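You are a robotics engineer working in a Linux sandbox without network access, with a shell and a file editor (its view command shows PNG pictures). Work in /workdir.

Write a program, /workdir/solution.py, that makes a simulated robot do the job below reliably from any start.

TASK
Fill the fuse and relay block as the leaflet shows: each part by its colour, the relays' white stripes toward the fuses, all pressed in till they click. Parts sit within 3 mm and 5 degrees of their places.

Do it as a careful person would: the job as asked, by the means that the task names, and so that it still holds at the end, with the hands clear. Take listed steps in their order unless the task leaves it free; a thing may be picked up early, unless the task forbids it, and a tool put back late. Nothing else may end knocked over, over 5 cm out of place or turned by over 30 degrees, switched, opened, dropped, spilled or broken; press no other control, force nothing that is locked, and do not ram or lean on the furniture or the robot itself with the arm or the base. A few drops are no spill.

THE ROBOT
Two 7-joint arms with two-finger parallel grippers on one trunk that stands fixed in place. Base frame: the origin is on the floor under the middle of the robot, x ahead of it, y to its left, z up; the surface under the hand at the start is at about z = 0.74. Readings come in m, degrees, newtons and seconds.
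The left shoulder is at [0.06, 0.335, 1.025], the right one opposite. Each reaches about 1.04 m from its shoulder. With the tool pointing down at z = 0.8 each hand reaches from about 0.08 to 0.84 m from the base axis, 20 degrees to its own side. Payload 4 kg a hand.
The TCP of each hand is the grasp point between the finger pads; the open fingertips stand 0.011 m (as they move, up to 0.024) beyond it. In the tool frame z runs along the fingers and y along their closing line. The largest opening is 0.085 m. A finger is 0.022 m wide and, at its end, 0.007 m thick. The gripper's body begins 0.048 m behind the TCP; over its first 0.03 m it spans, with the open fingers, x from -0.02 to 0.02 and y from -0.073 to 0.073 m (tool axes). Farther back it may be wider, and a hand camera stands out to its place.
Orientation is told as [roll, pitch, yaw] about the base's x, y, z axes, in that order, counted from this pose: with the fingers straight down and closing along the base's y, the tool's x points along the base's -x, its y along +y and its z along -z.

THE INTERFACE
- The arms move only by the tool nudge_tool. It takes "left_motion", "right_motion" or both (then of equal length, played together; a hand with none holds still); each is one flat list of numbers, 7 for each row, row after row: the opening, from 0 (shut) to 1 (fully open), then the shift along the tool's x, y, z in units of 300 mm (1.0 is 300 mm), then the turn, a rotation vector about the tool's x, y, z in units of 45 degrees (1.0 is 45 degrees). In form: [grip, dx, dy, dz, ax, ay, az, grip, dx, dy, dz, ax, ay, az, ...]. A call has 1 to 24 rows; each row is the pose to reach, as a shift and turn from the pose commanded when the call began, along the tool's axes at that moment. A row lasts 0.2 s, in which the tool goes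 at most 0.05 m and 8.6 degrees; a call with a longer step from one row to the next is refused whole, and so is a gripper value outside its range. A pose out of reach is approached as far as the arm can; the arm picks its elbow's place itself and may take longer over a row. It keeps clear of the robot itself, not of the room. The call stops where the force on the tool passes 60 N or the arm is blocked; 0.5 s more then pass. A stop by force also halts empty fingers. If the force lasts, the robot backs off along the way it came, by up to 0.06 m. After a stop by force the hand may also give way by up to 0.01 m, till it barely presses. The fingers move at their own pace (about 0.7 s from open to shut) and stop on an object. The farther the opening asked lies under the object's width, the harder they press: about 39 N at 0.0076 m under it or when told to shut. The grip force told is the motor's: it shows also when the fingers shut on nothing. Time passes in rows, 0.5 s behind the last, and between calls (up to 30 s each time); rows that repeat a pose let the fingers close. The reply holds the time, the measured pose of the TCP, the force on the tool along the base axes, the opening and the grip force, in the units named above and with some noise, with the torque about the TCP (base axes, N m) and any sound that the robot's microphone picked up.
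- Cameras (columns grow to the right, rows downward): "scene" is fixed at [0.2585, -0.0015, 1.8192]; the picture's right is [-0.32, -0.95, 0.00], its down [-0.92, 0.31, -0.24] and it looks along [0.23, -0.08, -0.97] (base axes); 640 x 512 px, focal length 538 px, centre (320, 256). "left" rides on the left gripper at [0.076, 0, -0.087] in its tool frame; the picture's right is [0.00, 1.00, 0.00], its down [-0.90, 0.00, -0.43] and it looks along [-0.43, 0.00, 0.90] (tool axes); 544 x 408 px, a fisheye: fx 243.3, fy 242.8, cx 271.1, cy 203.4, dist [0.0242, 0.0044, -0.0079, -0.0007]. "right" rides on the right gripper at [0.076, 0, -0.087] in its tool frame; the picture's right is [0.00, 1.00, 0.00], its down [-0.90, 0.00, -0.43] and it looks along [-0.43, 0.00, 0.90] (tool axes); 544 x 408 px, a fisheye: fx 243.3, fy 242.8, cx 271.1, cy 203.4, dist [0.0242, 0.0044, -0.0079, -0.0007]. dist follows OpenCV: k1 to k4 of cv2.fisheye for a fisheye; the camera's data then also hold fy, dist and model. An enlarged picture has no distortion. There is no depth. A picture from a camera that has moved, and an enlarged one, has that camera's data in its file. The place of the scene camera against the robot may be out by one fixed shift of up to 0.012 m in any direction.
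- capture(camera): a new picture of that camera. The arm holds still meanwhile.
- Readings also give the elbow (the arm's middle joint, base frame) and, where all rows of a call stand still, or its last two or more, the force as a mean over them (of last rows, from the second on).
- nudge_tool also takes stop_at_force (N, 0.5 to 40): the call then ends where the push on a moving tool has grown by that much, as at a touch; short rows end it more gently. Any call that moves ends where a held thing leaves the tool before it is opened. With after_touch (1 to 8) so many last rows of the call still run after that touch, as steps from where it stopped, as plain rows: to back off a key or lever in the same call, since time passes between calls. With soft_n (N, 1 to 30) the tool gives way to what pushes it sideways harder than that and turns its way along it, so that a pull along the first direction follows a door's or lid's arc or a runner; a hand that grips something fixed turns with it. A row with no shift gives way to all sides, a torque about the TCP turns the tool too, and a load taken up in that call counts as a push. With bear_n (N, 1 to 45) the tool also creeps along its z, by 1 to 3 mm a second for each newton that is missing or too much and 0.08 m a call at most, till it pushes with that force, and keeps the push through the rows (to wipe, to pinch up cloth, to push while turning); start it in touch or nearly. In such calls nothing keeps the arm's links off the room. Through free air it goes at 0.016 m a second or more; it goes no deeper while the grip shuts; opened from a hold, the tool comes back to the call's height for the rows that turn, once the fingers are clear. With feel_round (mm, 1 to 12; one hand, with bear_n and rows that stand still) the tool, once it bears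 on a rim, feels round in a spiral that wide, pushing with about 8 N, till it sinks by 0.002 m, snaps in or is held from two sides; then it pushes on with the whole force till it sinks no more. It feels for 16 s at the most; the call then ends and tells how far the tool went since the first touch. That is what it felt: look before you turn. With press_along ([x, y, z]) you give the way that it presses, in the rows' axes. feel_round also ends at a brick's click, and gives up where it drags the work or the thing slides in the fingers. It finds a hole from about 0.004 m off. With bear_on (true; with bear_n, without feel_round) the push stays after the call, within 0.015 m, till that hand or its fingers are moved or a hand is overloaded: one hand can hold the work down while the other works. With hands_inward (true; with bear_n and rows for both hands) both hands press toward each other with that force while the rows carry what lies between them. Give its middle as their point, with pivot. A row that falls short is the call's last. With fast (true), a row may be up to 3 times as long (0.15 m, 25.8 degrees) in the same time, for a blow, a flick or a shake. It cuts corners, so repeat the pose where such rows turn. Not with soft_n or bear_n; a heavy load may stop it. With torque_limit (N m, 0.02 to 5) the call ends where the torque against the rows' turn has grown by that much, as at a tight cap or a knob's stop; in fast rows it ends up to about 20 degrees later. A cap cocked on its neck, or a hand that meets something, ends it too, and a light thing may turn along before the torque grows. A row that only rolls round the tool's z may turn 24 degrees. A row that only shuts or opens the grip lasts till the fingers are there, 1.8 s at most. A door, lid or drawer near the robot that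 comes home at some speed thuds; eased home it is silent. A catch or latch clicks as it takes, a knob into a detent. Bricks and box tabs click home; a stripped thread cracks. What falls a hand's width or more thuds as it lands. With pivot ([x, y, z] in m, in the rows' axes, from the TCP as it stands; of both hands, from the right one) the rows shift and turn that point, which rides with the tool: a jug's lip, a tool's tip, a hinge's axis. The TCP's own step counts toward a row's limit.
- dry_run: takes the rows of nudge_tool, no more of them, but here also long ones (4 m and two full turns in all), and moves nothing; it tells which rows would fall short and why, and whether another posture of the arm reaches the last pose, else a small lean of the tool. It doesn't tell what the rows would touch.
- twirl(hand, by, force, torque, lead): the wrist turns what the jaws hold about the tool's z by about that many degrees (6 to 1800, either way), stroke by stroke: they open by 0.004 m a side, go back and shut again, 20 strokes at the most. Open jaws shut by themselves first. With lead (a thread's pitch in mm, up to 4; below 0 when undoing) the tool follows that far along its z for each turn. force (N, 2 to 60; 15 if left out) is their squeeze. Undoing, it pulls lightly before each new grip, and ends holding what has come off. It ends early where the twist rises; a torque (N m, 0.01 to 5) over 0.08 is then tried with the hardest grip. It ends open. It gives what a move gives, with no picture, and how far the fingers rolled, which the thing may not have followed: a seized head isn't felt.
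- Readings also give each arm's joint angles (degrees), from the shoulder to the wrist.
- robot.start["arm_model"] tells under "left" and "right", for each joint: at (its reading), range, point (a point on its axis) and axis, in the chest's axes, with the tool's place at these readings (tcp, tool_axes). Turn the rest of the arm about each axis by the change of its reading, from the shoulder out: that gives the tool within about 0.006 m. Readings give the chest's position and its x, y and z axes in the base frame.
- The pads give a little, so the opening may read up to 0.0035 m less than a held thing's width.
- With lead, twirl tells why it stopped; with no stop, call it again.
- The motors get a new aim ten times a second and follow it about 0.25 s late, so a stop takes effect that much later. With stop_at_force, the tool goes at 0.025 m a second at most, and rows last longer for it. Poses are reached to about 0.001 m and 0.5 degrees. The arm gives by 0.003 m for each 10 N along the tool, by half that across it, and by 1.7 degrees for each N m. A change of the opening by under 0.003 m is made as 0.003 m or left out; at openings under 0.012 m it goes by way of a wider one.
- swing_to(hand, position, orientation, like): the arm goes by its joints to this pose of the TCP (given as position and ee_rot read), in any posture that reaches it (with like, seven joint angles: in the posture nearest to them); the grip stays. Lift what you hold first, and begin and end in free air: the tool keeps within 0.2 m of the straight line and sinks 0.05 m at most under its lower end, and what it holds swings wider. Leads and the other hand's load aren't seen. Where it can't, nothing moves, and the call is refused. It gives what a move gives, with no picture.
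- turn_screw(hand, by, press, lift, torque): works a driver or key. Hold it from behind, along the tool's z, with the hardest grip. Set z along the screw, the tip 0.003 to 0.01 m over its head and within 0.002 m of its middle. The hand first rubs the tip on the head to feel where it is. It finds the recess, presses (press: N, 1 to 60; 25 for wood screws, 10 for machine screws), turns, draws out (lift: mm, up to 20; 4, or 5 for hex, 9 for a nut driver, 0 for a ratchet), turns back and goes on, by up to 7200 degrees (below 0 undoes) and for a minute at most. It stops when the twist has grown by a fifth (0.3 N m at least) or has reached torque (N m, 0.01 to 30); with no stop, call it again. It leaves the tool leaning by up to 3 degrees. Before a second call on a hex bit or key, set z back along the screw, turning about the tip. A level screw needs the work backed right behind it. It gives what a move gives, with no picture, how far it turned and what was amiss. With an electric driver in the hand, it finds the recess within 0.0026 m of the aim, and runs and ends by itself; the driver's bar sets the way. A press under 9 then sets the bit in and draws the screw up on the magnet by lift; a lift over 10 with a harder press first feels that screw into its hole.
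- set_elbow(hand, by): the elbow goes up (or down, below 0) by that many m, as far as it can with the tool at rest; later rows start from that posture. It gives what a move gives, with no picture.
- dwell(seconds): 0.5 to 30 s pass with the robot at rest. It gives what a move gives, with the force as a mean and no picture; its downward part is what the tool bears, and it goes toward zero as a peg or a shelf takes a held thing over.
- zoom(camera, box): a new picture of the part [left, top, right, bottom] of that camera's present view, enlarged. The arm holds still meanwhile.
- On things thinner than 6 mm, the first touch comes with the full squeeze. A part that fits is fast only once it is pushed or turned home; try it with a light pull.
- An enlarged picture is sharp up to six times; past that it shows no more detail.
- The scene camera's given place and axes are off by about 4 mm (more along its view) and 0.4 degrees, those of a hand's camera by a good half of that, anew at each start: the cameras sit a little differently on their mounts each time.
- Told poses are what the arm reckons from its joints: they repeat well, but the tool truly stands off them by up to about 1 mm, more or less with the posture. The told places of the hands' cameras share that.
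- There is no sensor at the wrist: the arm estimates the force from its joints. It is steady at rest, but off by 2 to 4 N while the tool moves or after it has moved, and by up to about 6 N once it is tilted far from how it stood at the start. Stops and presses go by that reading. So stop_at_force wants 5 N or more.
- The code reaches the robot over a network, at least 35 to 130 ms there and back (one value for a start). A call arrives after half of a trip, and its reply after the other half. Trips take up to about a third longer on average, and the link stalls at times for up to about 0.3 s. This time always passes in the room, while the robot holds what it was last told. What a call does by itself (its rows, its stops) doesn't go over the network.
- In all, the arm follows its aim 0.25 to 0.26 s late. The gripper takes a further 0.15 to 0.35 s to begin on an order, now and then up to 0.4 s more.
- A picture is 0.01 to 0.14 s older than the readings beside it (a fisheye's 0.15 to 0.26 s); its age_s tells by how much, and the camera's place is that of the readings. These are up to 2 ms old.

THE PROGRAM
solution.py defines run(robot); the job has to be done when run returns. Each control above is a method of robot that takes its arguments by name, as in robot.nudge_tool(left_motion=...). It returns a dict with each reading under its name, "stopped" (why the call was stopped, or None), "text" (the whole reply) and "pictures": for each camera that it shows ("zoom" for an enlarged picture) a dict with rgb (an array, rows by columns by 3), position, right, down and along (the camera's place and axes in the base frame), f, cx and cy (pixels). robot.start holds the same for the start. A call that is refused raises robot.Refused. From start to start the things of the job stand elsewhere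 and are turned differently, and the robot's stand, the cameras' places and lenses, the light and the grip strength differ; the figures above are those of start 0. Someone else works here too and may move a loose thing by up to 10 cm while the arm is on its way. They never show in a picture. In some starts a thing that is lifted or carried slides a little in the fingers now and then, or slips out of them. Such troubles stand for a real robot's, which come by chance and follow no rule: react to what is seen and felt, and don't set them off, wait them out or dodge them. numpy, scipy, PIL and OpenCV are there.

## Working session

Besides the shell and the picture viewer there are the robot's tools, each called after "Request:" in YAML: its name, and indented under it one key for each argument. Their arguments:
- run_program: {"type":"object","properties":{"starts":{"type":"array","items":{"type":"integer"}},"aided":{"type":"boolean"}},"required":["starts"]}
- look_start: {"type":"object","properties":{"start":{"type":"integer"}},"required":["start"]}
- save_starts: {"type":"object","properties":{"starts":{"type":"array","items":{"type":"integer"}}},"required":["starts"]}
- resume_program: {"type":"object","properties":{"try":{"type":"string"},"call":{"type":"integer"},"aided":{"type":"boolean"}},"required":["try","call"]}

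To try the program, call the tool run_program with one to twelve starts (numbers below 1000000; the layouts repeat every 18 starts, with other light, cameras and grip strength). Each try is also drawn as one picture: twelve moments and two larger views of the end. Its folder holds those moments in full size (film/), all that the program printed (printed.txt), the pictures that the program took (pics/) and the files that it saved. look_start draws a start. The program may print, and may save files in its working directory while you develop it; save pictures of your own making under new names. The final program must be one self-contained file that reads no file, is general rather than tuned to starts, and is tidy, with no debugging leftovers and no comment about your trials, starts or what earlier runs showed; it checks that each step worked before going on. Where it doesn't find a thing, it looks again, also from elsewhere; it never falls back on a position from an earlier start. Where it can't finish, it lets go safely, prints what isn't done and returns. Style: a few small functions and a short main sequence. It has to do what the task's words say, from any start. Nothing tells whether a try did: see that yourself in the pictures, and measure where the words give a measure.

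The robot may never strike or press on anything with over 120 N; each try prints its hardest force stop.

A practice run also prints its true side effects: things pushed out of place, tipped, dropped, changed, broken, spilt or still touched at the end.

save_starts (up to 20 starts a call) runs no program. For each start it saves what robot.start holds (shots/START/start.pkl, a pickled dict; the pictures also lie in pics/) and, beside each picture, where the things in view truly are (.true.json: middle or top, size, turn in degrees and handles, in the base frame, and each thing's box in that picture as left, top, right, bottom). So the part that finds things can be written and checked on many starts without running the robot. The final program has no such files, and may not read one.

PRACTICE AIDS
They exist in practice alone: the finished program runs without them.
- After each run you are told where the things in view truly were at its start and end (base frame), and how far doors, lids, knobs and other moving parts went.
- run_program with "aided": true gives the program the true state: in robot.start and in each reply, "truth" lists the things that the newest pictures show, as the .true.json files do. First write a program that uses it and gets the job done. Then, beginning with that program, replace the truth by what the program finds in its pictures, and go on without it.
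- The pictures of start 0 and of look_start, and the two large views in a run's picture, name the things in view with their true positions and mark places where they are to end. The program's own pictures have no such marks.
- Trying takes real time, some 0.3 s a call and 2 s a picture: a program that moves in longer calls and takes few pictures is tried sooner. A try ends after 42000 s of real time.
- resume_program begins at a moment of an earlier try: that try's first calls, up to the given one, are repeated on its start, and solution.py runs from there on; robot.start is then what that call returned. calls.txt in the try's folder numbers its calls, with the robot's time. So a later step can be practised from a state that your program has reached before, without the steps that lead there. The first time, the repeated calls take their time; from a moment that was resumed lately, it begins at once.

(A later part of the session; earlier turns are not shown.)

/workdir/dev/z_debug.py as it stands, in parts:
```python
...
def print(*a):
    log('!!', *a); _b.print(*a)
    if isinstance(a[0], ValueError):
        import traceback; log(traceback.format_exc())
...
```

View /workdir/runs/030_start916/film.png

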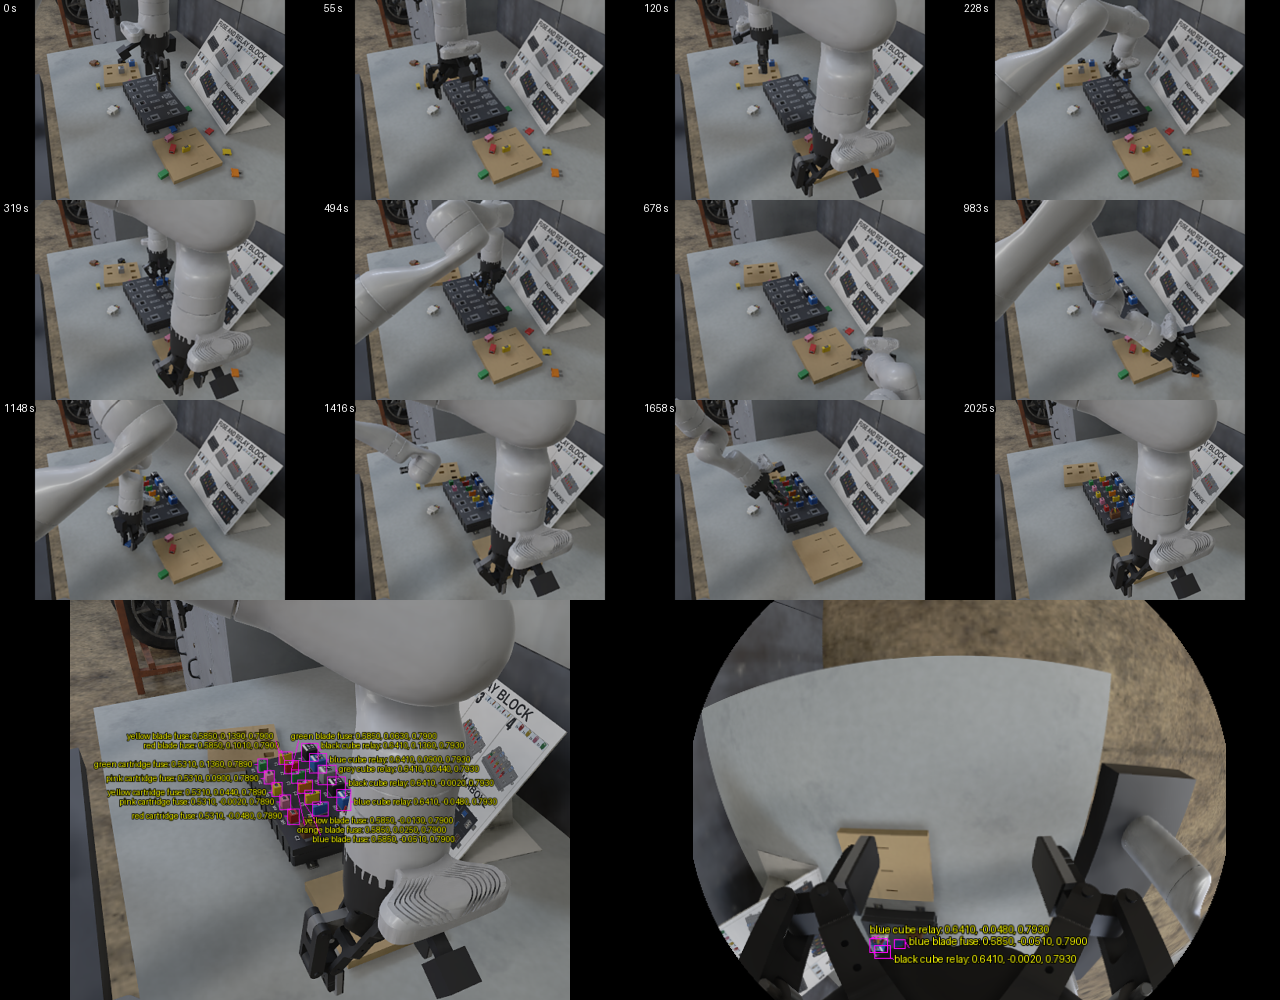

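```bash
cd /workdir; cat runs/030_start916/printed.txt; ls runs/030_start916/pics | tail -20; sed -n 1,200p solution.py
```

```text
the brown plug is not home
943_zoom.json
943_zoom.png
945_zoom.json
945_zoom.png
956_zoom.json
956_zoom.png
957_zoom.json
957_zoom.png
961_zoom.json
961_zoom.png
982_zoom.json
982_zoom.png
984_zoom.json
984_zoom.png
994_zoom.json
994_zoom.png
995_zoom.json
995_zoom.png
999_zoom.json
999_zoom.png
"""Fills the fuse and relay block: relays, blade fuses, cartridge fuses, then the two plugs.

The hand cameras look the table over, and models of the things are fitted to their pictures. Each part is
taken (set down and taken anew where it lies badly), measured in the fingers, led into its socket and pressed
till it clicks. Whenever a step fails, the table is looked over anew.
"""
import copy
import functools
import itertools

import cv2
import numpy as np
from scipy.optimize import least_squares, linear_sum_assignment
from scipy.spatial import ConvexHull
from scipy.spatial.transform import Rotation
from scipy.special import expit

X, Y, Z = np.eye(3)


# ---------------------------------------------------------------- geometry

def unit(v):
    return v / np.linalg.norm(v, axis=-1, keepdims=True)


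def turn(axis, degrees):
    return Rotation.from_rotvec(np.radians(degrees) * np.asarray(axis, float)).as_matrix()


def pose(rotation=np.eye(3), place=(0, 0, 0)):
    T = np.eye(4)
    T[:3, :3], T[:3, 3] = rotation, place
    return T


def inverse(T):
    return np.linalg.inv(T)


def shifted(T, by):
    return pose(T[:3, :3], T[:3, 3] + by)


def apply(T, points):
    """Points moved by a pose, or by each of many."""
    return points @ np.swapaxes(T[..., :3, :3], -1, -2) + (T[:3, 3] if T.ndim == 2 else T[..., None, :3, 3])


def gap(A, B):
    """Shift (m) and turn (rotation vector, degrees) that take pose A to pose B, in the base axes."""
    return B[:3, 3] - A[:3, 3], Rotation.from_matrix(B[:3, :3] @ A[:3, :3].T).as_rotvec(degrees=True)


def line(A, B, count=400):
    """Poses evenly spaced from A to B."""
    shift, twist = (np.outer(np.linspace(0, 1, count), change) for change in gap(A, B))
    path = np.tile(A, (count, 1, 1))
    path[:, :3, :3] = Rotation.from_rotvec(twist, degrees=True).as_matrix() @ A[:3, :3]
    path[:, :3, 3] += shift
    return path


def box(x, y, z, paint='body', cut=0.0, cuts='xy xz yz'):
    """A convex solid as (planes, paint). Sides are half sizes or ranges in mm; `cuts` names the chamfered edges."""
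    spans = [(-s, s) if np.isscalar(s) else sorted(s) for s in (x, y, z)]
    faces = {(name, sign): np.append(sign * axis, sign * span[sign > 0])
             for name, axis, span in zip('xyz', np.eye(3), spans) for sign in (-1, 1)}
    planes = list(faces.values())
    for pair in cuts.split() if cut else ():
        for a, b in itertools.product((-1, 1), (-1,) if pair.endswith('-') else (-1, 1)):
            planes.append((faces[pair[0], a] + faces[pair[1], b] - [0, 0, 0, cut]) / np.sqrt(2))
    return np.array(planes) * [1, 1, 1, 0.001], paint


def placed(solid, T):
    normals = solid[0][:, :3] @ T[:3, :3].T
    return np.column_stack([normals, solid[0][:, 3] + normals @ T[:3, 3]]), solid[1]


def outside(planes, points):
    """How far points lie outside a convex solid (a lower bound; below zero inside)."""
    return (points @ planes[:, :3].T - planes[:, 3]).max(-1)


def clip(planes, origins, directions):
    """Where lines enter and leave a convex solid."""
    rate = directions @ planes[:, :3].T
    room = planes[:, 3] - origins @ planes[:, :3].T + 1e-9
    reach = room / np.where(np.abs(rate) < 1e-9, 1e-12, rate)
    leaving = rate > -1e-9
    return np.where(leaving, -np.inf, reach).max(-1), np.where(leaving, reach, np.inf).min(-1)


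def edges_of(planes):
    """The edges of a convex solid: both ends and the two faces' normals."""
    i, j = np.triu_indices(len(planes), 1)
    meet = np.abs((planes[i, :3] * planes[j, :3]).sum(1)) < 0.999
    a, b = planes[i[meet]], planes[j[meet]]
    along = unit(np.cross(a[:, :3], b[:, :3]))
    heights = np.column_stack([a[:, 3], b[:, 3], np.zeros(len(a))])
    origin = np.linalg.solve(np.stack([a[:, :3], b[:, :3], along], 1), heights[..., None])[..., 0]
    first, last = clip(planes, origin, along)
    real = last - first > 1e-5
    ends = [origin[real] + t[real, None] * along[real] for t in (first, last)]
    return ends[0], ends[1], a[real, :3], b[real, :3]


def hidden(solids, points, eye):
    rays = eye - points
    blocked = np.zeros(len(points), bool)
    for planes, _ in solids:
        first, last = clip(planes, points, rays)
        blocked |= (np.minimum(last, 1) - np.maximum(first, 0)) * np.linalg.norm(rays, axis=1) > 5e-5
    return blocked


def clearance(moving, poses, fixed, enough=0.006):
    """The least gap between boxes carried in each of many poses and fixed boxes; below zero where they overlap."""
    def measures(solids):
        planes = np.array([planes[:6] for planes, _ in solids])
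        axes, high, low = planes[:, 1::2, :3], planes[:, 1::2, 3], -planes[:, ::2, 3]
        return axes, np.einsum('ni,nij->nj', (high + low) / 2, axes), (high - low) / 2
    own_axes, own_centres, own_halves = measures(moving)
    centres, gaps = apply(poses, own_centres), np.full(len(poses), enough)
    reach, flat = np.linalg.norm(own_halves, axis=1) + enough, centres.reshape(-1, 3)
    for axes, centre, half in zip(*measures(fixed)):
        offsets = ((flat - centre) @ axes.T).reshape(centres.shape)
        k, j = np.nonzero(((np.abs(offsets) - half).clip(0) ** 2).sum(2) < reach ** 2)
        turned = own_axes[j] @ poses[k, :3, :3].transpose(0, 2, 1) @ axes.T
        crossed = np.cross(turned[:, :, None], np.eye(3)).reshape(-1, 9, 3)
        ways = np.concatenate([turned, np.broadcast_to(np.eye(3), turned.shape), unit(crossed + 1e-9)], 1)
        spans = np.abs(ways) @ half + (np.abs(ways @ turned.transpose(0, 2, 1)) * own_halves[j, None]).sum(2)
        np.minimum.at(gaps, k, (np.abs((ways * offsets[k, j, None]).sum(2)) - spans).max(1))
    return gaps


class Shape:
    """A union of convex solids stacked along z, with points sampled along its edges."""

    def __init__(self, solids, step=0.0015):
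        self.solids = solids
        found = [edges_of(planes) for planes, _ in solids]
        self.hulls = [np.unique(np.concatenate(edges[:2]).round(6), axis=0) for edges in found]
        self.corners = np.concatenate(self.hulls)
        self.radius = np.linalg.norm(self.corners, axis=1).max()
        self.paints = list(dict.fromkeys(paint for _, paint in solids))
        sharp = [edges for edges, (_, paint) in zip(found, solids) if paint != 'wires']
        a, b, n1, n2 = (np.concatenate(column) for column in zip(*sharp))
        counts = (np.linalg.norm(b - a, axis=1) / step - 0.4).astype(int).clip(0)
        edge = np.repeat(np.arange(len(a)), counts)
        share = np.concatenate([(np.arange(n) + 1) / (n + 1) for n in counts])
        self.points = a[edge] + share[:, None] * (b - a)[edge]
        self.tangents = unit(b - a)[edge]
        self.normals = n1[edge], n2[edge]

    def seen_from(self, eye):
        """The edge points that show from a place in the shape's frame, and which of them are on an outline."""
        rays = unit(eye - self.points)
        facing = [(n * rays).sum(1) > 0.03 for n in self.normals]
        index = np.flatnonzero(facing[0] | facing[1])
        index = index[~hidden(self.solids, self.points[index], eye)]
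        return index, (facing[0] != facing[1])[index]


# ---------------------------------------------------------------- pictures

def balance(rgb):
    """The gains that make the table, which fills most of a hand's first picture, a middling grey."""
    pixels = cv2.blur(rgb.astype(np.float32), (5, 5)).reshape(-1, 3)
    return 160 / np.median(pixels[pixels[:, 1] > np.median(pixels[:, 1])], 0)


class View:
    """An undistorted picture with its camera's pose (x right, y down, z along)."""

    def __init__(self, picture, gains=1):
        axes = np.column_stack([picture[name] for name in ('right', 'down', 'along')])
        self.told = pose(Rotation.from_matrix(axes).as_matrix(), picture['position'])
        self.adjust(np.eye(4))
        self.f, self.centre = picture['f'], np.array([picture['cx'], picture['cy']]) - 0.5
        tone = np.log(cv2.GaussianBlur(picture['rgb'].astype(np.float32), (0, 0), 0.8) * gains + 25)
        self.image, self.size, self.blockers = (1e4 * tone).astype(np.uint16), np.array(tone.shape[1::-1]), []
        plain = tone[::4, ::4].reshape(-1, 3)
        plain = plain[np.ptp(plain, axis=1) < max(0.12, np.percentile(np.ptp(plain, axis=1), 5))]
        self.white = np.median(plain[plain[:, 1] >= np.percentile(plain[:, 1], 40)], 0)

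    def adjust(self, mount, white=None):
        """Corrects for how the camera truly sits and for the tone that the table usually has in it."""
        self.pose = self.told @ mount
        self.eye = self.pose[:3, 3]
        if white is not None:
            self.white = white + np.clip(self.white[1] - white[1], -0.1, 0.1)

    def past(self, solids):
        """The same view, with what these solids hide left out."""
        view = copy.copy(self)
        view.blockers = self.blockers + solids
        return view
```

```bash
cd /workdir; tail -40 runs/030_start916/calls.txt | cut -c1-220; ls runs/030_start916/pics/*.png | sed 's/.*\///' | sort -n | tail -20; sed -n 1480,1672p solution.py
```

```text
1083 1955.7 s nudge_tool
1084 1960.4 s nudge_tool
1085 1960.5 s zoom
1086 1962.2 s nudge_tool
1087 1962.5 s zoom
1088 1964.0 s nudge_tool
1089 1965.3 s nudge_tool
1090 1966.5 s nudge_tool
1091 1967.8 s nudge_tool
1092 1970.0 s nudge_tool
1093 1971.5 s nudge_tool
1094 1973.5 s nudge_tool
1095 1977.1 s nudge_tool
1096 1980.5 s nudge_tool
1097 1980.7 s zoom
1098 1981.3 s zoom
1099 1983.2 s nudge_tool
1100 1984.5 s nudge_tool
1101 1985.8 s nudge_tool
1102 1985.9 s zoom
1103 1987.7 s nudge_tool
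1104 1989.3 s nudge_tool
1105 1991.2 s nudge_tool
1106 1993.0 s nudge_tool
1107 1994.9 s nudge_tool
1108 1996.8 s nudge_tool
1109 1998.6 s nudge_tool
1110 1998.8 s zoom
1111 2000.7 s nudge_tool
1112 2002.8 s nudge_tool
1113 2003.9 s nudge_tool
1114 2008.0 s nudge_tool
1115 2010.0 s nudge_tool
1116 2012.1 s nudge_tool
1117 2014.0 s nudge_tool
1118 2015.8 s nudge_tool
1119 2017.7 s nudge_tool
1120 2019.0 s nudge_tool
1121 2020.8 s nudge_tool
1122 2025.2 s nudge_tool
1124_zoom.png
1125_zoom.png
1127_zoom.png
1128_zoom.png
1129_zoom.png
1131_zoom.png
1132_zoom.png
1133_zoom.png
1135_zoom.png
1136_zoom.png
1137_zoom.png
1139_zoom.png
1140_zoom.png
1141_zoom.png
1147_zoom.png
1149_zoom.png
1159_zoom.png
1160_zoom.png
1164_zoom.png
1172_zoom.png
    raise Trouble(f'the {part} sits badly in the fingers')


def set_down(arm, part, target):
    tool = target @ inverse(part.held)
    arm.settle(shifted(tool, 0.012 * Z))
    arm.move(shifted(tool, -0.0005 * Z), pace=0.003, stop_at_force=7)
    part.left_at(target)
    let_go(arm, arm.width + 0.003)


def block_masks(place):
    """The solids of the block, from just under its face, and of the parts seated in it."""
    seated = [solid for part in place.parts if part.seated for solid in part.solids(0.001)]
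    return [placed(box(85, (-169, 121), (-45, -0.5)), place.block.pose), *seated]


def refined_seat(place, arm, part, seat):
    """The seat as the camera sees it from where the hand is now."""
    view = arm.look(seat[:3, 3], 0.07).past([placed(solid, arm.pose) for solid in part.load()] + block_masks(place)[1:])
    fits = []
    for shift in sorted(level_grid(np.zeros(3), 3, 0.0018).reshape(-1, 3), key=np.linalg.norm):
        T = fit(SHAPES['block'], shifted(place.block.pose, shift), [view], [0.001, 0.001, 0.0005, 0.0003], SLIGHT)
        fits.append((agreement(SHAPES['block'], T, [view]), T))
        if fits[-1][0] > 0.75:
            break
    edges, T = max(fits, key=lambda found: found[0])
    return T @ inverse(place.block.pose) @ seat if edges > 0.4 else seat


def insert(place, arm, part, seat):
    """Leads a held part into its socket, pushes it in as far as the fingers can and lets go."""
    aim, clicks = refined_seat(place, arm, part, seat), arm.clicks

    def above(height):
        return shifted(aim @ inverse(part.held), height * Z)

    def entered():
        return arm.clicks > clicks or arm.pose[2, 3] < above(ENTERED[part.kind])[2, 3]
    for attempt in range(3):
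        arm.settle(above(0.016))
        check_hold(place, arm, part)
        arm.settle(above(0.015))
        calm = arm.force
        arm.move(above(0.007), pace=0.003)
        if attempt and not entered():
            arm.bear(12, np.zeros((3, 3)), feel_round=3)
        for force in (8, 15, 22, 30):
            if arm.clicks == clicks and arm.holds() and (force < 20 or entered()):
                arm.push(force, calm)
        arm.ease(calm)
        if arm.clicks == clicks:
            check_hold(place, arm, part)
        if entered():
            part.left_at(seat)
            part.seated = arm.clicks > clicks
            return let_go(arm, arm.width + 0.001)
        arm.rise(0.008)
    raise Trouble(f'the {part} does not find its socket')


def press(place, arm, part):
    """Presses a part that stands in its socket home and square with the fingertips; a plug beside its wires."""
    width, step = (0.025, 180) if part.kind == 'plug' else (0, 45)
    top = BODIES[part.kind][0][0][5, 3] * Z
    tools = fingertips(top, range(90, 450, step), (0,) if part.seated else (0, 8, -8, 15, -15), width)
    touches, obstacles = Grasps(tools, [width] * len(tools), np.zeros(len(tools))), solids_of(place.known(part))
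    costs = np.array([grasp_costs(touches, part.pose[None], each, obstacles)[0] + (each is not arm) for each in place.arms])
    costs += 30 * np.abs(tools[:, 2, 0]) + np.abs(tools[:, 0, 0] * tools[:, 1, 0])
    if np.isinf(costs.min()):
        return
    best, tool = np.unravel_index(costs.argmin(), costs.shape)
    arm, tool = place.arms[best], part.pose @ tools[tool]
    arm.grip(width)
    travel(place, arm, shifted(tool, HOVER * Z))
    arm.settle(shifted(tool, 0.02 * Z))
    clicks, calm = arm.clicks, arm.force
    arm.move(shifted(tool, -0.003 * Z), pace=0.005, stop_at_force=8)
    for force in (10, 20, 32, 45):
        part.seated |= arm.clicks > clicks
        x, y, z = gap(tool, arm.pose)[0]
        if np.hypot(x, y) < 0.004 and -0.002 < z < 0.01 and (force < 40 or not part.seated):
            arm.push(force, calm)
    if not part.seated and arm.clicks == clicks and arm.force[2] > 40:
        arm.play([(-0.001 * k * Z, np.zeros(3)) for k in (2, 4, 6, 6, 6)])
    arm.ease(calm)
    arm.rise(HOVER)
    part.seated |= arm.clicks > clicks


def advance(place, part, number, arm, grasp, width, target):
    """Takes a part one step on its way: to its seat, or to a spot where it can be taken better."""
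    if not take(place, arm, part, grasp, width):
        return
    part.detours.append(grasp)
    reached = carry(place, arm, part, number, target)
    if reached[2, 3] < BLOCK_TOP:
        set_down(arm, part, reached)
        if reached is target:
            part.detours.pop()
        return
    part.socket = number
    insert(place, arm, part, reached)
    press(place, arm, part)
    if not part.seated:
        raise Trouble(f'the {part} is not home')


def drag(place, part, arm, tool, shift):
    """Draws a part that cannot be taken where it lies into the open, with the fingertips on its top."""
    before = part.pose
    arm.grip(0.05)
    inspect(place, arm, part, tool)
    if np.linalg.norm(gap(before, part.pose)[0]) < 0.005:
        tool = shifted(tool, gap(before, part.pose)[0])
        arm.grip(0)
        arm.settle(shifted(tool, 0.015 * Z))
        arm.move(shifted(tool, -0.004 * Z), pace=0.003, stop_at_force=5)
        arm.bear(6, np.linspace(0 * shift, shift, int(np.linalg.norm(shift) / 0.004) + 3))
        arm.rise(HOVER)
        part.pose = shifted(part.pose, shift)
        arm.grip(0.05)
        inspect(place, arm, part, shifted(tool, shift))


def put_away(place, arm, part):
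    """Sets a held part down gently on a free spot, however it sits in the fingers."""
    spots = staging_places(part.kind, place.known(), place.table)[:, :3, 3]
    tools = np.array([pose(turn(Z, yaw) @ arm.pose[:3, :3], spot + (HOVER + 0.03) * Z)
                      for spot in np.unique(spots * [1, 1, 0], axis=0) + TABLE * Z for yaw in range(0, 360, 20)])
    room = clearance(hand_solids(arm.width) + part.load(), pose(place=-HOVER * Z) @ tools, solids_of(place.known()))
    costs = arm.chain.strain(tools, 0.1) - 1000 * room + 15 * brink(place.table, tools[:, :3, 3])
    travel(place, arm, tools[costs.argmin()], part.load())
    arm.move(shifted(arm.pose, -(HOVER + 0.02) * Z), pace=0.005, stop_at_force=7)
    part.held = None
    let_go(arm, arm.width + 0.006)


def work_on(place, kind):
    """Does the next possible step for the empty sockets of one kind, first with any part that lies on the block."""
    found, stuck = [part for part in place.loose() if part.pose is not None], []
    jobs = [(part, number) for number in place.empty(kind) for part in found if (part.kind, part.colour) == (kind, PLAN[kind][number])]
    for part, number in sorted(jobs, key=lambda job: (job[0].tries // 3, job[0].pose[2, 3] < BLOCK_TOP)):
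        planner = place.planner(part, number)
        if clearance(BODIES[kind], planner.seats, solids_of(other for other in found if other is not part)).min() > 0.002:
            stuck.append(planner)
            step = planner.first_step()
            if step:
                return advance(place, part, number, *step)
    for planner in stuck:
        way = planner.drag()
        if way:
            return drag(place, planner.part, *way)
    raise Trouble(f'no way to take a {kind}' if jobs else f'a {kind} is not found')


def empty_hands(place):
    for part in place.parts:
        for arm in place.arms:
            if part.held is not None and arm.holds():
                put_away(place, arm, part)
        part.held = None


def fill(place, kind):
    """Fills all sockets of one kind. Where a step goes wrong, the table is looked over anew."""
    troubles = 0
    for _ in range(6 * len(PLAN[kind]) + 10):
        if not place.empty(kind) or troubles > 9:
            return
        try:
            if place.in_doubt:
                empty_hands(place)
                survey(place)
            work_on(place, kind)
        except place.mishaps as trouble:
            print(trouble)
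            place.in_doubt, troubles = True, troubles + 1


def run(robot):
    place = Workplace(robot)
    for kind in 2 * list(PLAN):
        fill(place, kind)
    try:
        empty_hands(place)
        for arm in place.arms:
            travel(place, arm, arm.home)
    except place.mishaps as trouble:
        print(trouble)
    for kind in PLAN:
        for number in place.empty(kind):
            print(f'Not done: the {PLAN[kind][number]} {kind} in socket {number + 1} of its row.')
```

```bash
cd /workdir; python - <<'E'
import glob, re
from PIL import Image, ImageDraw
runs = sorted(glob.glob('runs/030_start*'))
im0 = Image.open(sorted(glob.glob(runs[0]+'/film/*.png'))[-1]); print(im0.size)
W,H = im0.size
sheet = Image.new('RGB',(W*4//4*4//4*4 if False else 4*500,3*400))
for i,r in enumerate(runs):
    im = Image.open(sorted(glob.glob(r+'/film/*.png'))[-1]).convert('RGB').resize((500,400))
    ImageDraw.Draw(im).text((5,5), r[-3:], fill=(255,255,0))
    sheet.paste(im,((i%4)*500,(i//4)*400))
sheet.save('/tmp/ends.png')
sheet = Image.new('RGB',(5*400,4*300))
for i,r in enumerate(runs):
    pics = sorted(glob.glob(r+'/pics/*.png'), key=lambda p:int(re.search(r'/(\d+)_[a-z]+\.png',p).group(1)))
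    for k,p in enumerate(pics[-2:]):
        im = Image.open(p).convert('RGB').resize((400,300))
        ImageDraw.Draw(im).text((5,5), r[-3:]+' '+p.split('/')[-1], fill=(255,255,0))
        sheet.paste(im,((i%5)*400,((i//5)*2+k)*300))
sheet.save('/tmp/lastpics.png')
E
grep -n "PLAN =" -A8 solution.py
```

```text
(640, 400)
542:PLAN = {
543-    'relay': ['black', 'blue', 'grey', 'black', 'blue'],
544-    'blade': ['yellow', 'red', 'green', 'orange', 'yellow', 'blue'],
545-    'cartridge': ['green', 'pink', 'yellow', 'pink', 'red'],
546-    'plug': ['white', 'brown'],
547-}
548-
549-
550-def block_face():
```

View /tmp/ends.png

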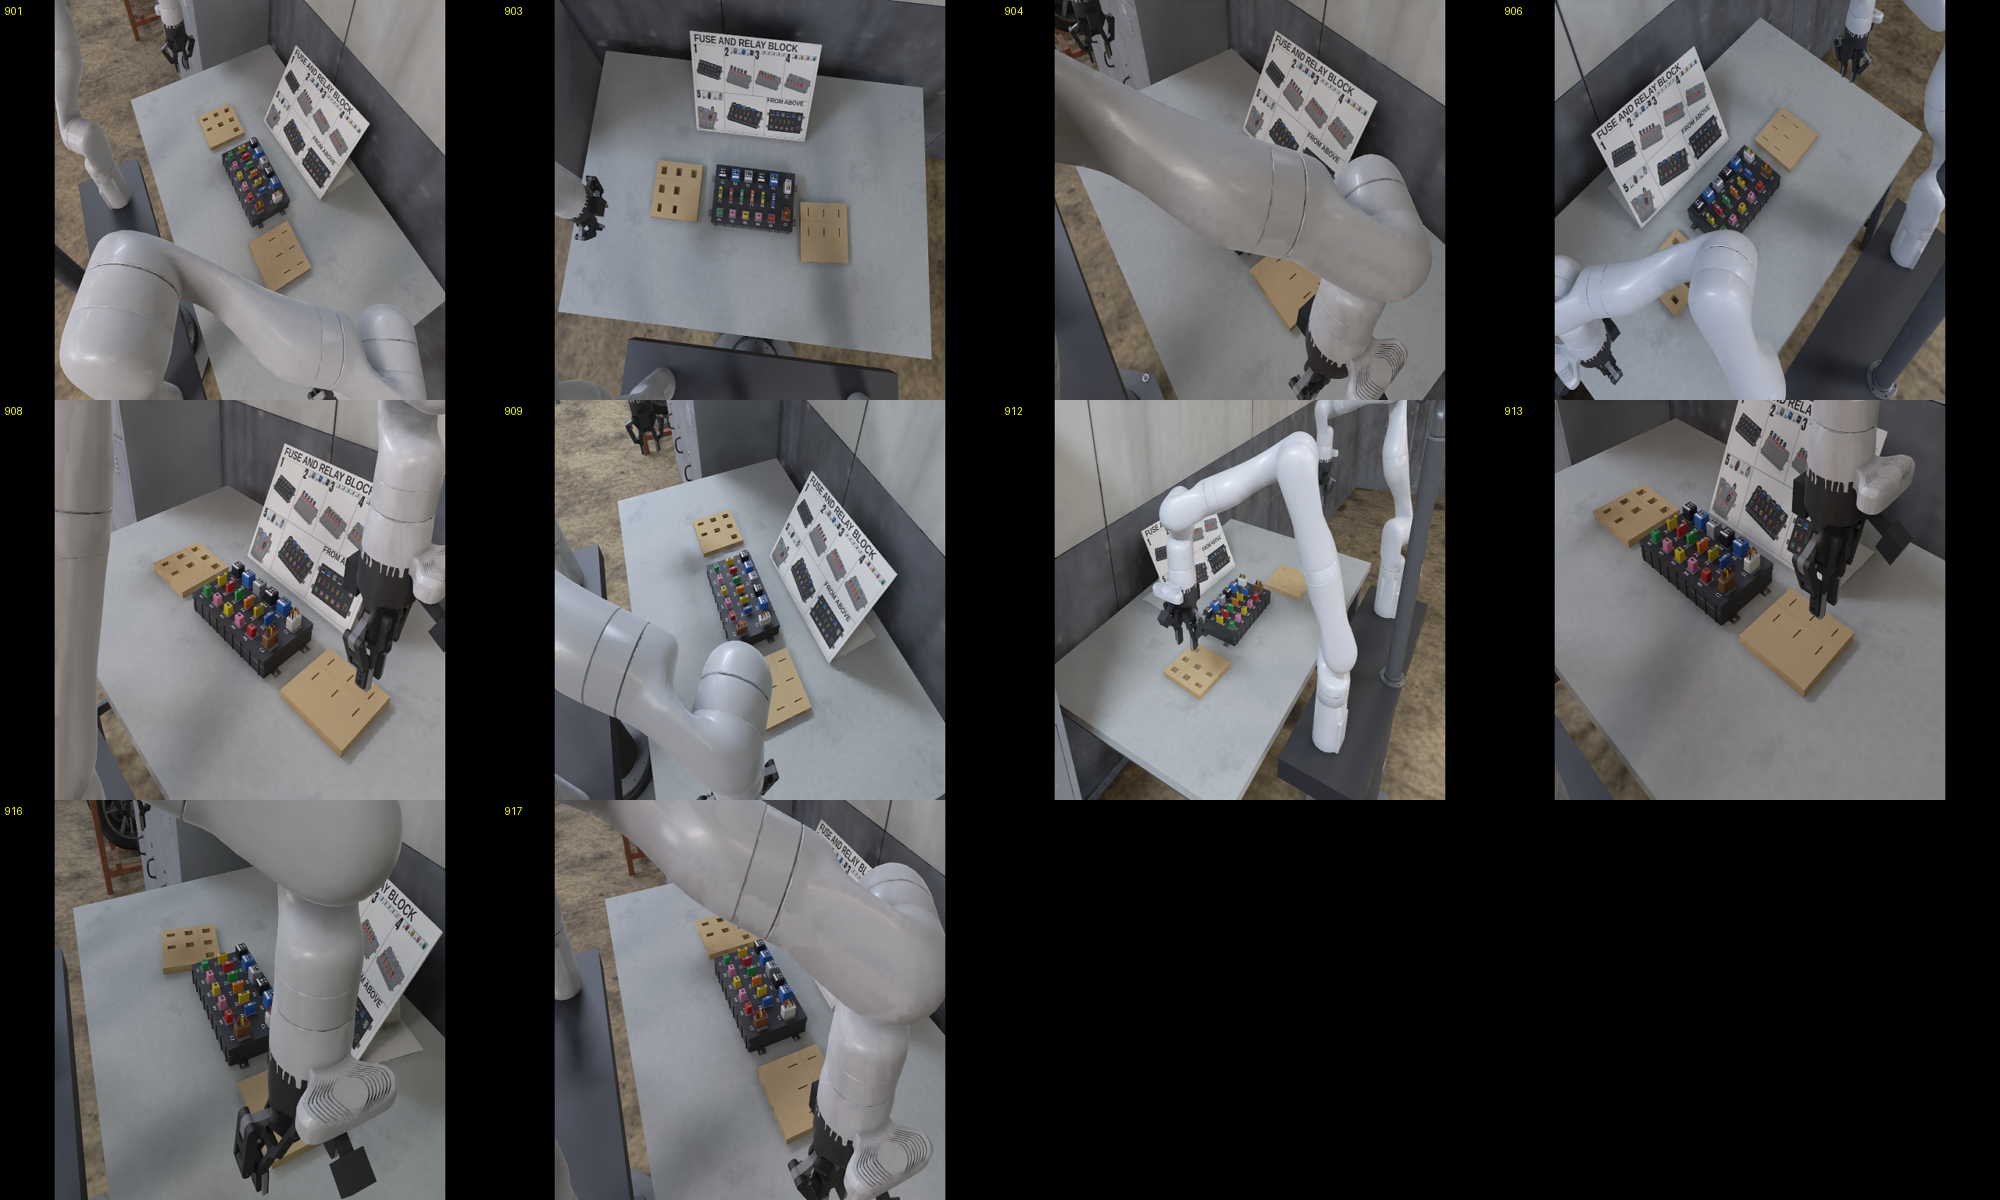

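```bash
cd /workdir; md5sum solution.py dev/final.py runs/030_start9*/solution.py | awk '{print $1}' | sort | uniq -c; for r in runs/030_start9*; do echo $r $(tail -1 $r/calls.txt); done; ls dev; grep -n "^class \|^def \|    def " solution.py | sed -n 20,200p
```

```text
     12 68608746974bd4ee11446591b7eb6096
runs/030_start901 1027 1801.4 s nudge_tool
runs/030_start903 1329 2291.3 s nudge_tool
runs/030_start904 967 1756.1 s nudge_tool
runs/030_start906 943 1657.9 s nudge_tool
runs/030_start908 991 1702.2 s nudge_tool
runs/030_start909 982 1763.4 s nudge_tool
runs/030_start912 1175 2077.9 s nudge_tool
runs/030_start913 1056 1844.9 s nudge_tool
runs/030_start916 1122 2025.2 s nudge_tool
runs/030_start917 1082 1830.4 s nudge_tool
L.sh
a_geom.py
att.py
b_view.py
base0.py
build.sh
c_arm.py
cal0.pkl
d_models.py
e11.py
e12.py
e13.py
e_find.py
ed.py
entry.py
f_plan.py
final.py
fixed.pkl
fixed2.pkl
g_work.py
hb.pkl
hb.py
hc.py
hd.py
he.pkl
he.py
hf.py
hg.py
hh.py
hm.py
ld.py
leaf.py
m1.py
m2.py
m3.py
m4.py
m5.py
m6.py
measure.py
mont.py
mounts.pkl
old
old2
old3
old4
old5
old6
old7
p1.py
p2.py
p3.py
p4.py
pairs.py
parts
pr.py
r12.sh
r9.sh
sh.py
sh2.py
stats.py
strip.py
t1.py
t10.py
t11.py
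t12.py
t13.py
t14.py
t15.py
t16.py
t17.py
t18.py
t19.py
t2.py
t20.py
t21.py
t22.py
t23.py
t24.py
t25.py
t26.py
t27.py
t28.py
t29.py
t3.py
t30.py
t31.py
t32.py
t33.py
t34.py
t4.py
t5.py
t6.py
t7.py
t8.py
t9.py
v20.py
v9.py
wb.py
x_util.py
y_check.py
y_drop.py
y_drop2.py
z_debug.py
168:def balance(rgb):
174:class View:
177:    def __init__(self, picture, gains=1):
188:    def adjust(self, mount, white=None):
195:    def past(self, solids):
201:    def project(self, points):
205:    def scale(self, points):
209:    def shows(self, points, border=3):
215:    def sample(self, pixels):
220:    def tones(self, points):
223:    def colours(self, points):
229:def find_edges(view, points, tangents, reach):
252:def pulls(shape, T, view, reach):
259:def lever(T):
265:def motion(step):
269:def solve(equations, slack, drift):
275:def fit(shape, T, views, reaches, slack=(0.01,) * 3 + (20,) * 3, axes=np.eye(3)):
290:def match(shape, T, view, reach):
299:def agreement(shape, T, views, reach=0.0004, creases=0.0):
313:class Trouble(Exception):
317:def upright(yaw, place, tilt=0):
322:def spin(axis, angles):
328:class Chain:
331:    def __init__(self, model, chest):
341:    def forward(self, angles):
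352:    def postures(self, poses, margin=NEEDED):
375:    def strain(self, poses, lift, margin=PLANNED):
380:    def reaches(self, T):
383:    def posture(self, T):
388:class Arm:
391:    def __init__(self, robot, name):
402:    def read(self, reply):
403:        def reading(what):
411:    def holds(self):
414:    def contorted(self):
417:    def at(self, T, reach=0.004, angle=3):
421:    def play(self, steps, **options):
427:    def follow(self, path, pace=0.04, **options):
443:    def move(self, goal, **options):
446:    def settle(self, goal):
454:    def rise(self, height, pace=0.015):
457:    def route(self, start, goal, via):
471:    def swing(self, goal):
476:    def grip(self, opening):
482:    def bear(self, newtons, shifts, **options):
487:    def push(self, newtons, calm):
495:    def ease(self, calm):
500:    def look(self, centre, radius):
518:def around(centre, half):
550:def block_face():
551:    def patch(x, y, long, wide, layer, paint):
579:def tip_reach(width):
584:def hand_solids(width, spread=0.0):
630:def likeness(colours, paint):
637:def edge_field(image, faint):
644:def level_grid(centre, count, pixel):
649:def laid_flat(points, eye):
654:def stencils(shape, poses, eye, count, pixel):
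670:def evidence(thing, view, grid, pixel, known):
679:def votes(thing, poses, views, centre, pixel, span=0, known=()):
695:def unexplained(view, points, known):
703:class Thing:
704:    def __init__(self, kind, colour, T=None):
710:    def __str__(self):
713:    def solids(self, grown=0.0):
716:    def top(self):
720:    def load(self):
724:    def left_at(self, T):
728:def rests(kind, levels, tilts=(0, 90, 180), rolls=90, step=10):
743:def guesses(thing, poses, views, seed, pixel, span, known=(), most=6):
758:def views_of(views, place, known, most=4):
760:    def margin(view):
764:    def worth(view):
775:def mosaic(views, grid, share, known=()):
786:def bench(height, pixel):
791:def peaks(share, grid, radius, most):
799:def find_table(views):
808:def find_fixture(thing, views, table, known):
832:def level_under(points, known):
841:def perches(place, known):
846:def masks_at(place, known):
853:def screens(known, place):
858:def lookalikes(kind, T):
864:def turned_like(kind, T, other):
868:def label_shown(T, views):
880:def sharpen(part, starts, views, known, slack, axes=np.eye(3), doubt=0):
896:def locate(part, views, seed, known):
918:def search_fingers(part, T, views, axes):
931:def pose_in_fingers(part, T, view, tool, sure):
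935:    def worth(P):
940:    def refit(P, reaches, aside, depth, tilt):
954:def merit(guess):
960:def rivals(part):
966:def seeds_of(colour, views, table, known, most):
968:    def shares(paints, grid, masks):
985:def find_parts(parts, views, table, known, hints=()):
1008:def block_marks(views, T):
1022:def calibrate(arm, views, block):
1026:    def block_at(x):
1029:    def misses(x):
1060:class Grasps:
1063:    def __init__(self, poses, widths, flaws):
1069:def overlap(kind, grasp, width):
1081:def grasps_of(kind):
1099:def grasp_costs(grasps, places, arm, obstacles, rough=False, margin=PLANNED):
1127:def seats_of(kind, number, block_pose):
1132:def brink(table, spots):
1137:def staging_places(kind, things, table):
1150:def solids_of(things):
1154:def fingertips(top, yaws, tilts, width=0):
1160:def single(grasp, width):
1164:def suits(arm, grasp, width, place, obstacles):
1169:class Planner:
1172:    def __init__(self, part, seats, arms, things, table):
1178:    def costs(self, places, rough=False):
1181:    def onward(self):
1185:    def add_stops(self):
1196:    def first_step(self):
1209:    def place_for(self, arm, grasp, width):
1217:    def drag(self):
1248:class Workplace:
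1251:    def __init__(self, robot):
1259:    def empty(self, kind):
1264:    def loose(self):
1267:    def known(self, but=None):
1270:    def planner(self, part, number):
1274:def hug(path, solids, obstacles):
1289:def safe_path(place, arm, goal, load):
1315:def travel(place, arm, goal, load=()):
1338:def tour(place, arm):
1351:def circle_block(place, arm):
1362:def find_block(place, seen):
1377:def survey(place):
1395:def confirm(place, part, views):
1412:def inspect(place, arm, part, tool):
1424:def take(place, arm, part, grasp, width):
1451:def let_go(arm, width):
1456:def check_hold(place, arm, part, sure=True):
1468:def carry(place, arm, part, number, target):
1483:def set_down(arm, part, target):
1491:def block_masks(place):
1497:def refined_seat(place, arm, part, seat):
1510:def insert(place, arm, part, seat):
1514:    def above(height):
1517:    def entered():
1541:def press(place, arm, part):
1570:def advance(place, part, number, arm, grasp, width, target):
1588:def drag(place, part, arm, tool, shift):
1605:def put_away(place, arm, part):
1618:def work_on(place, kind):
1636:def empty_hands(place):
1644:def fill(place, kind):
1660:def run(robot):
```

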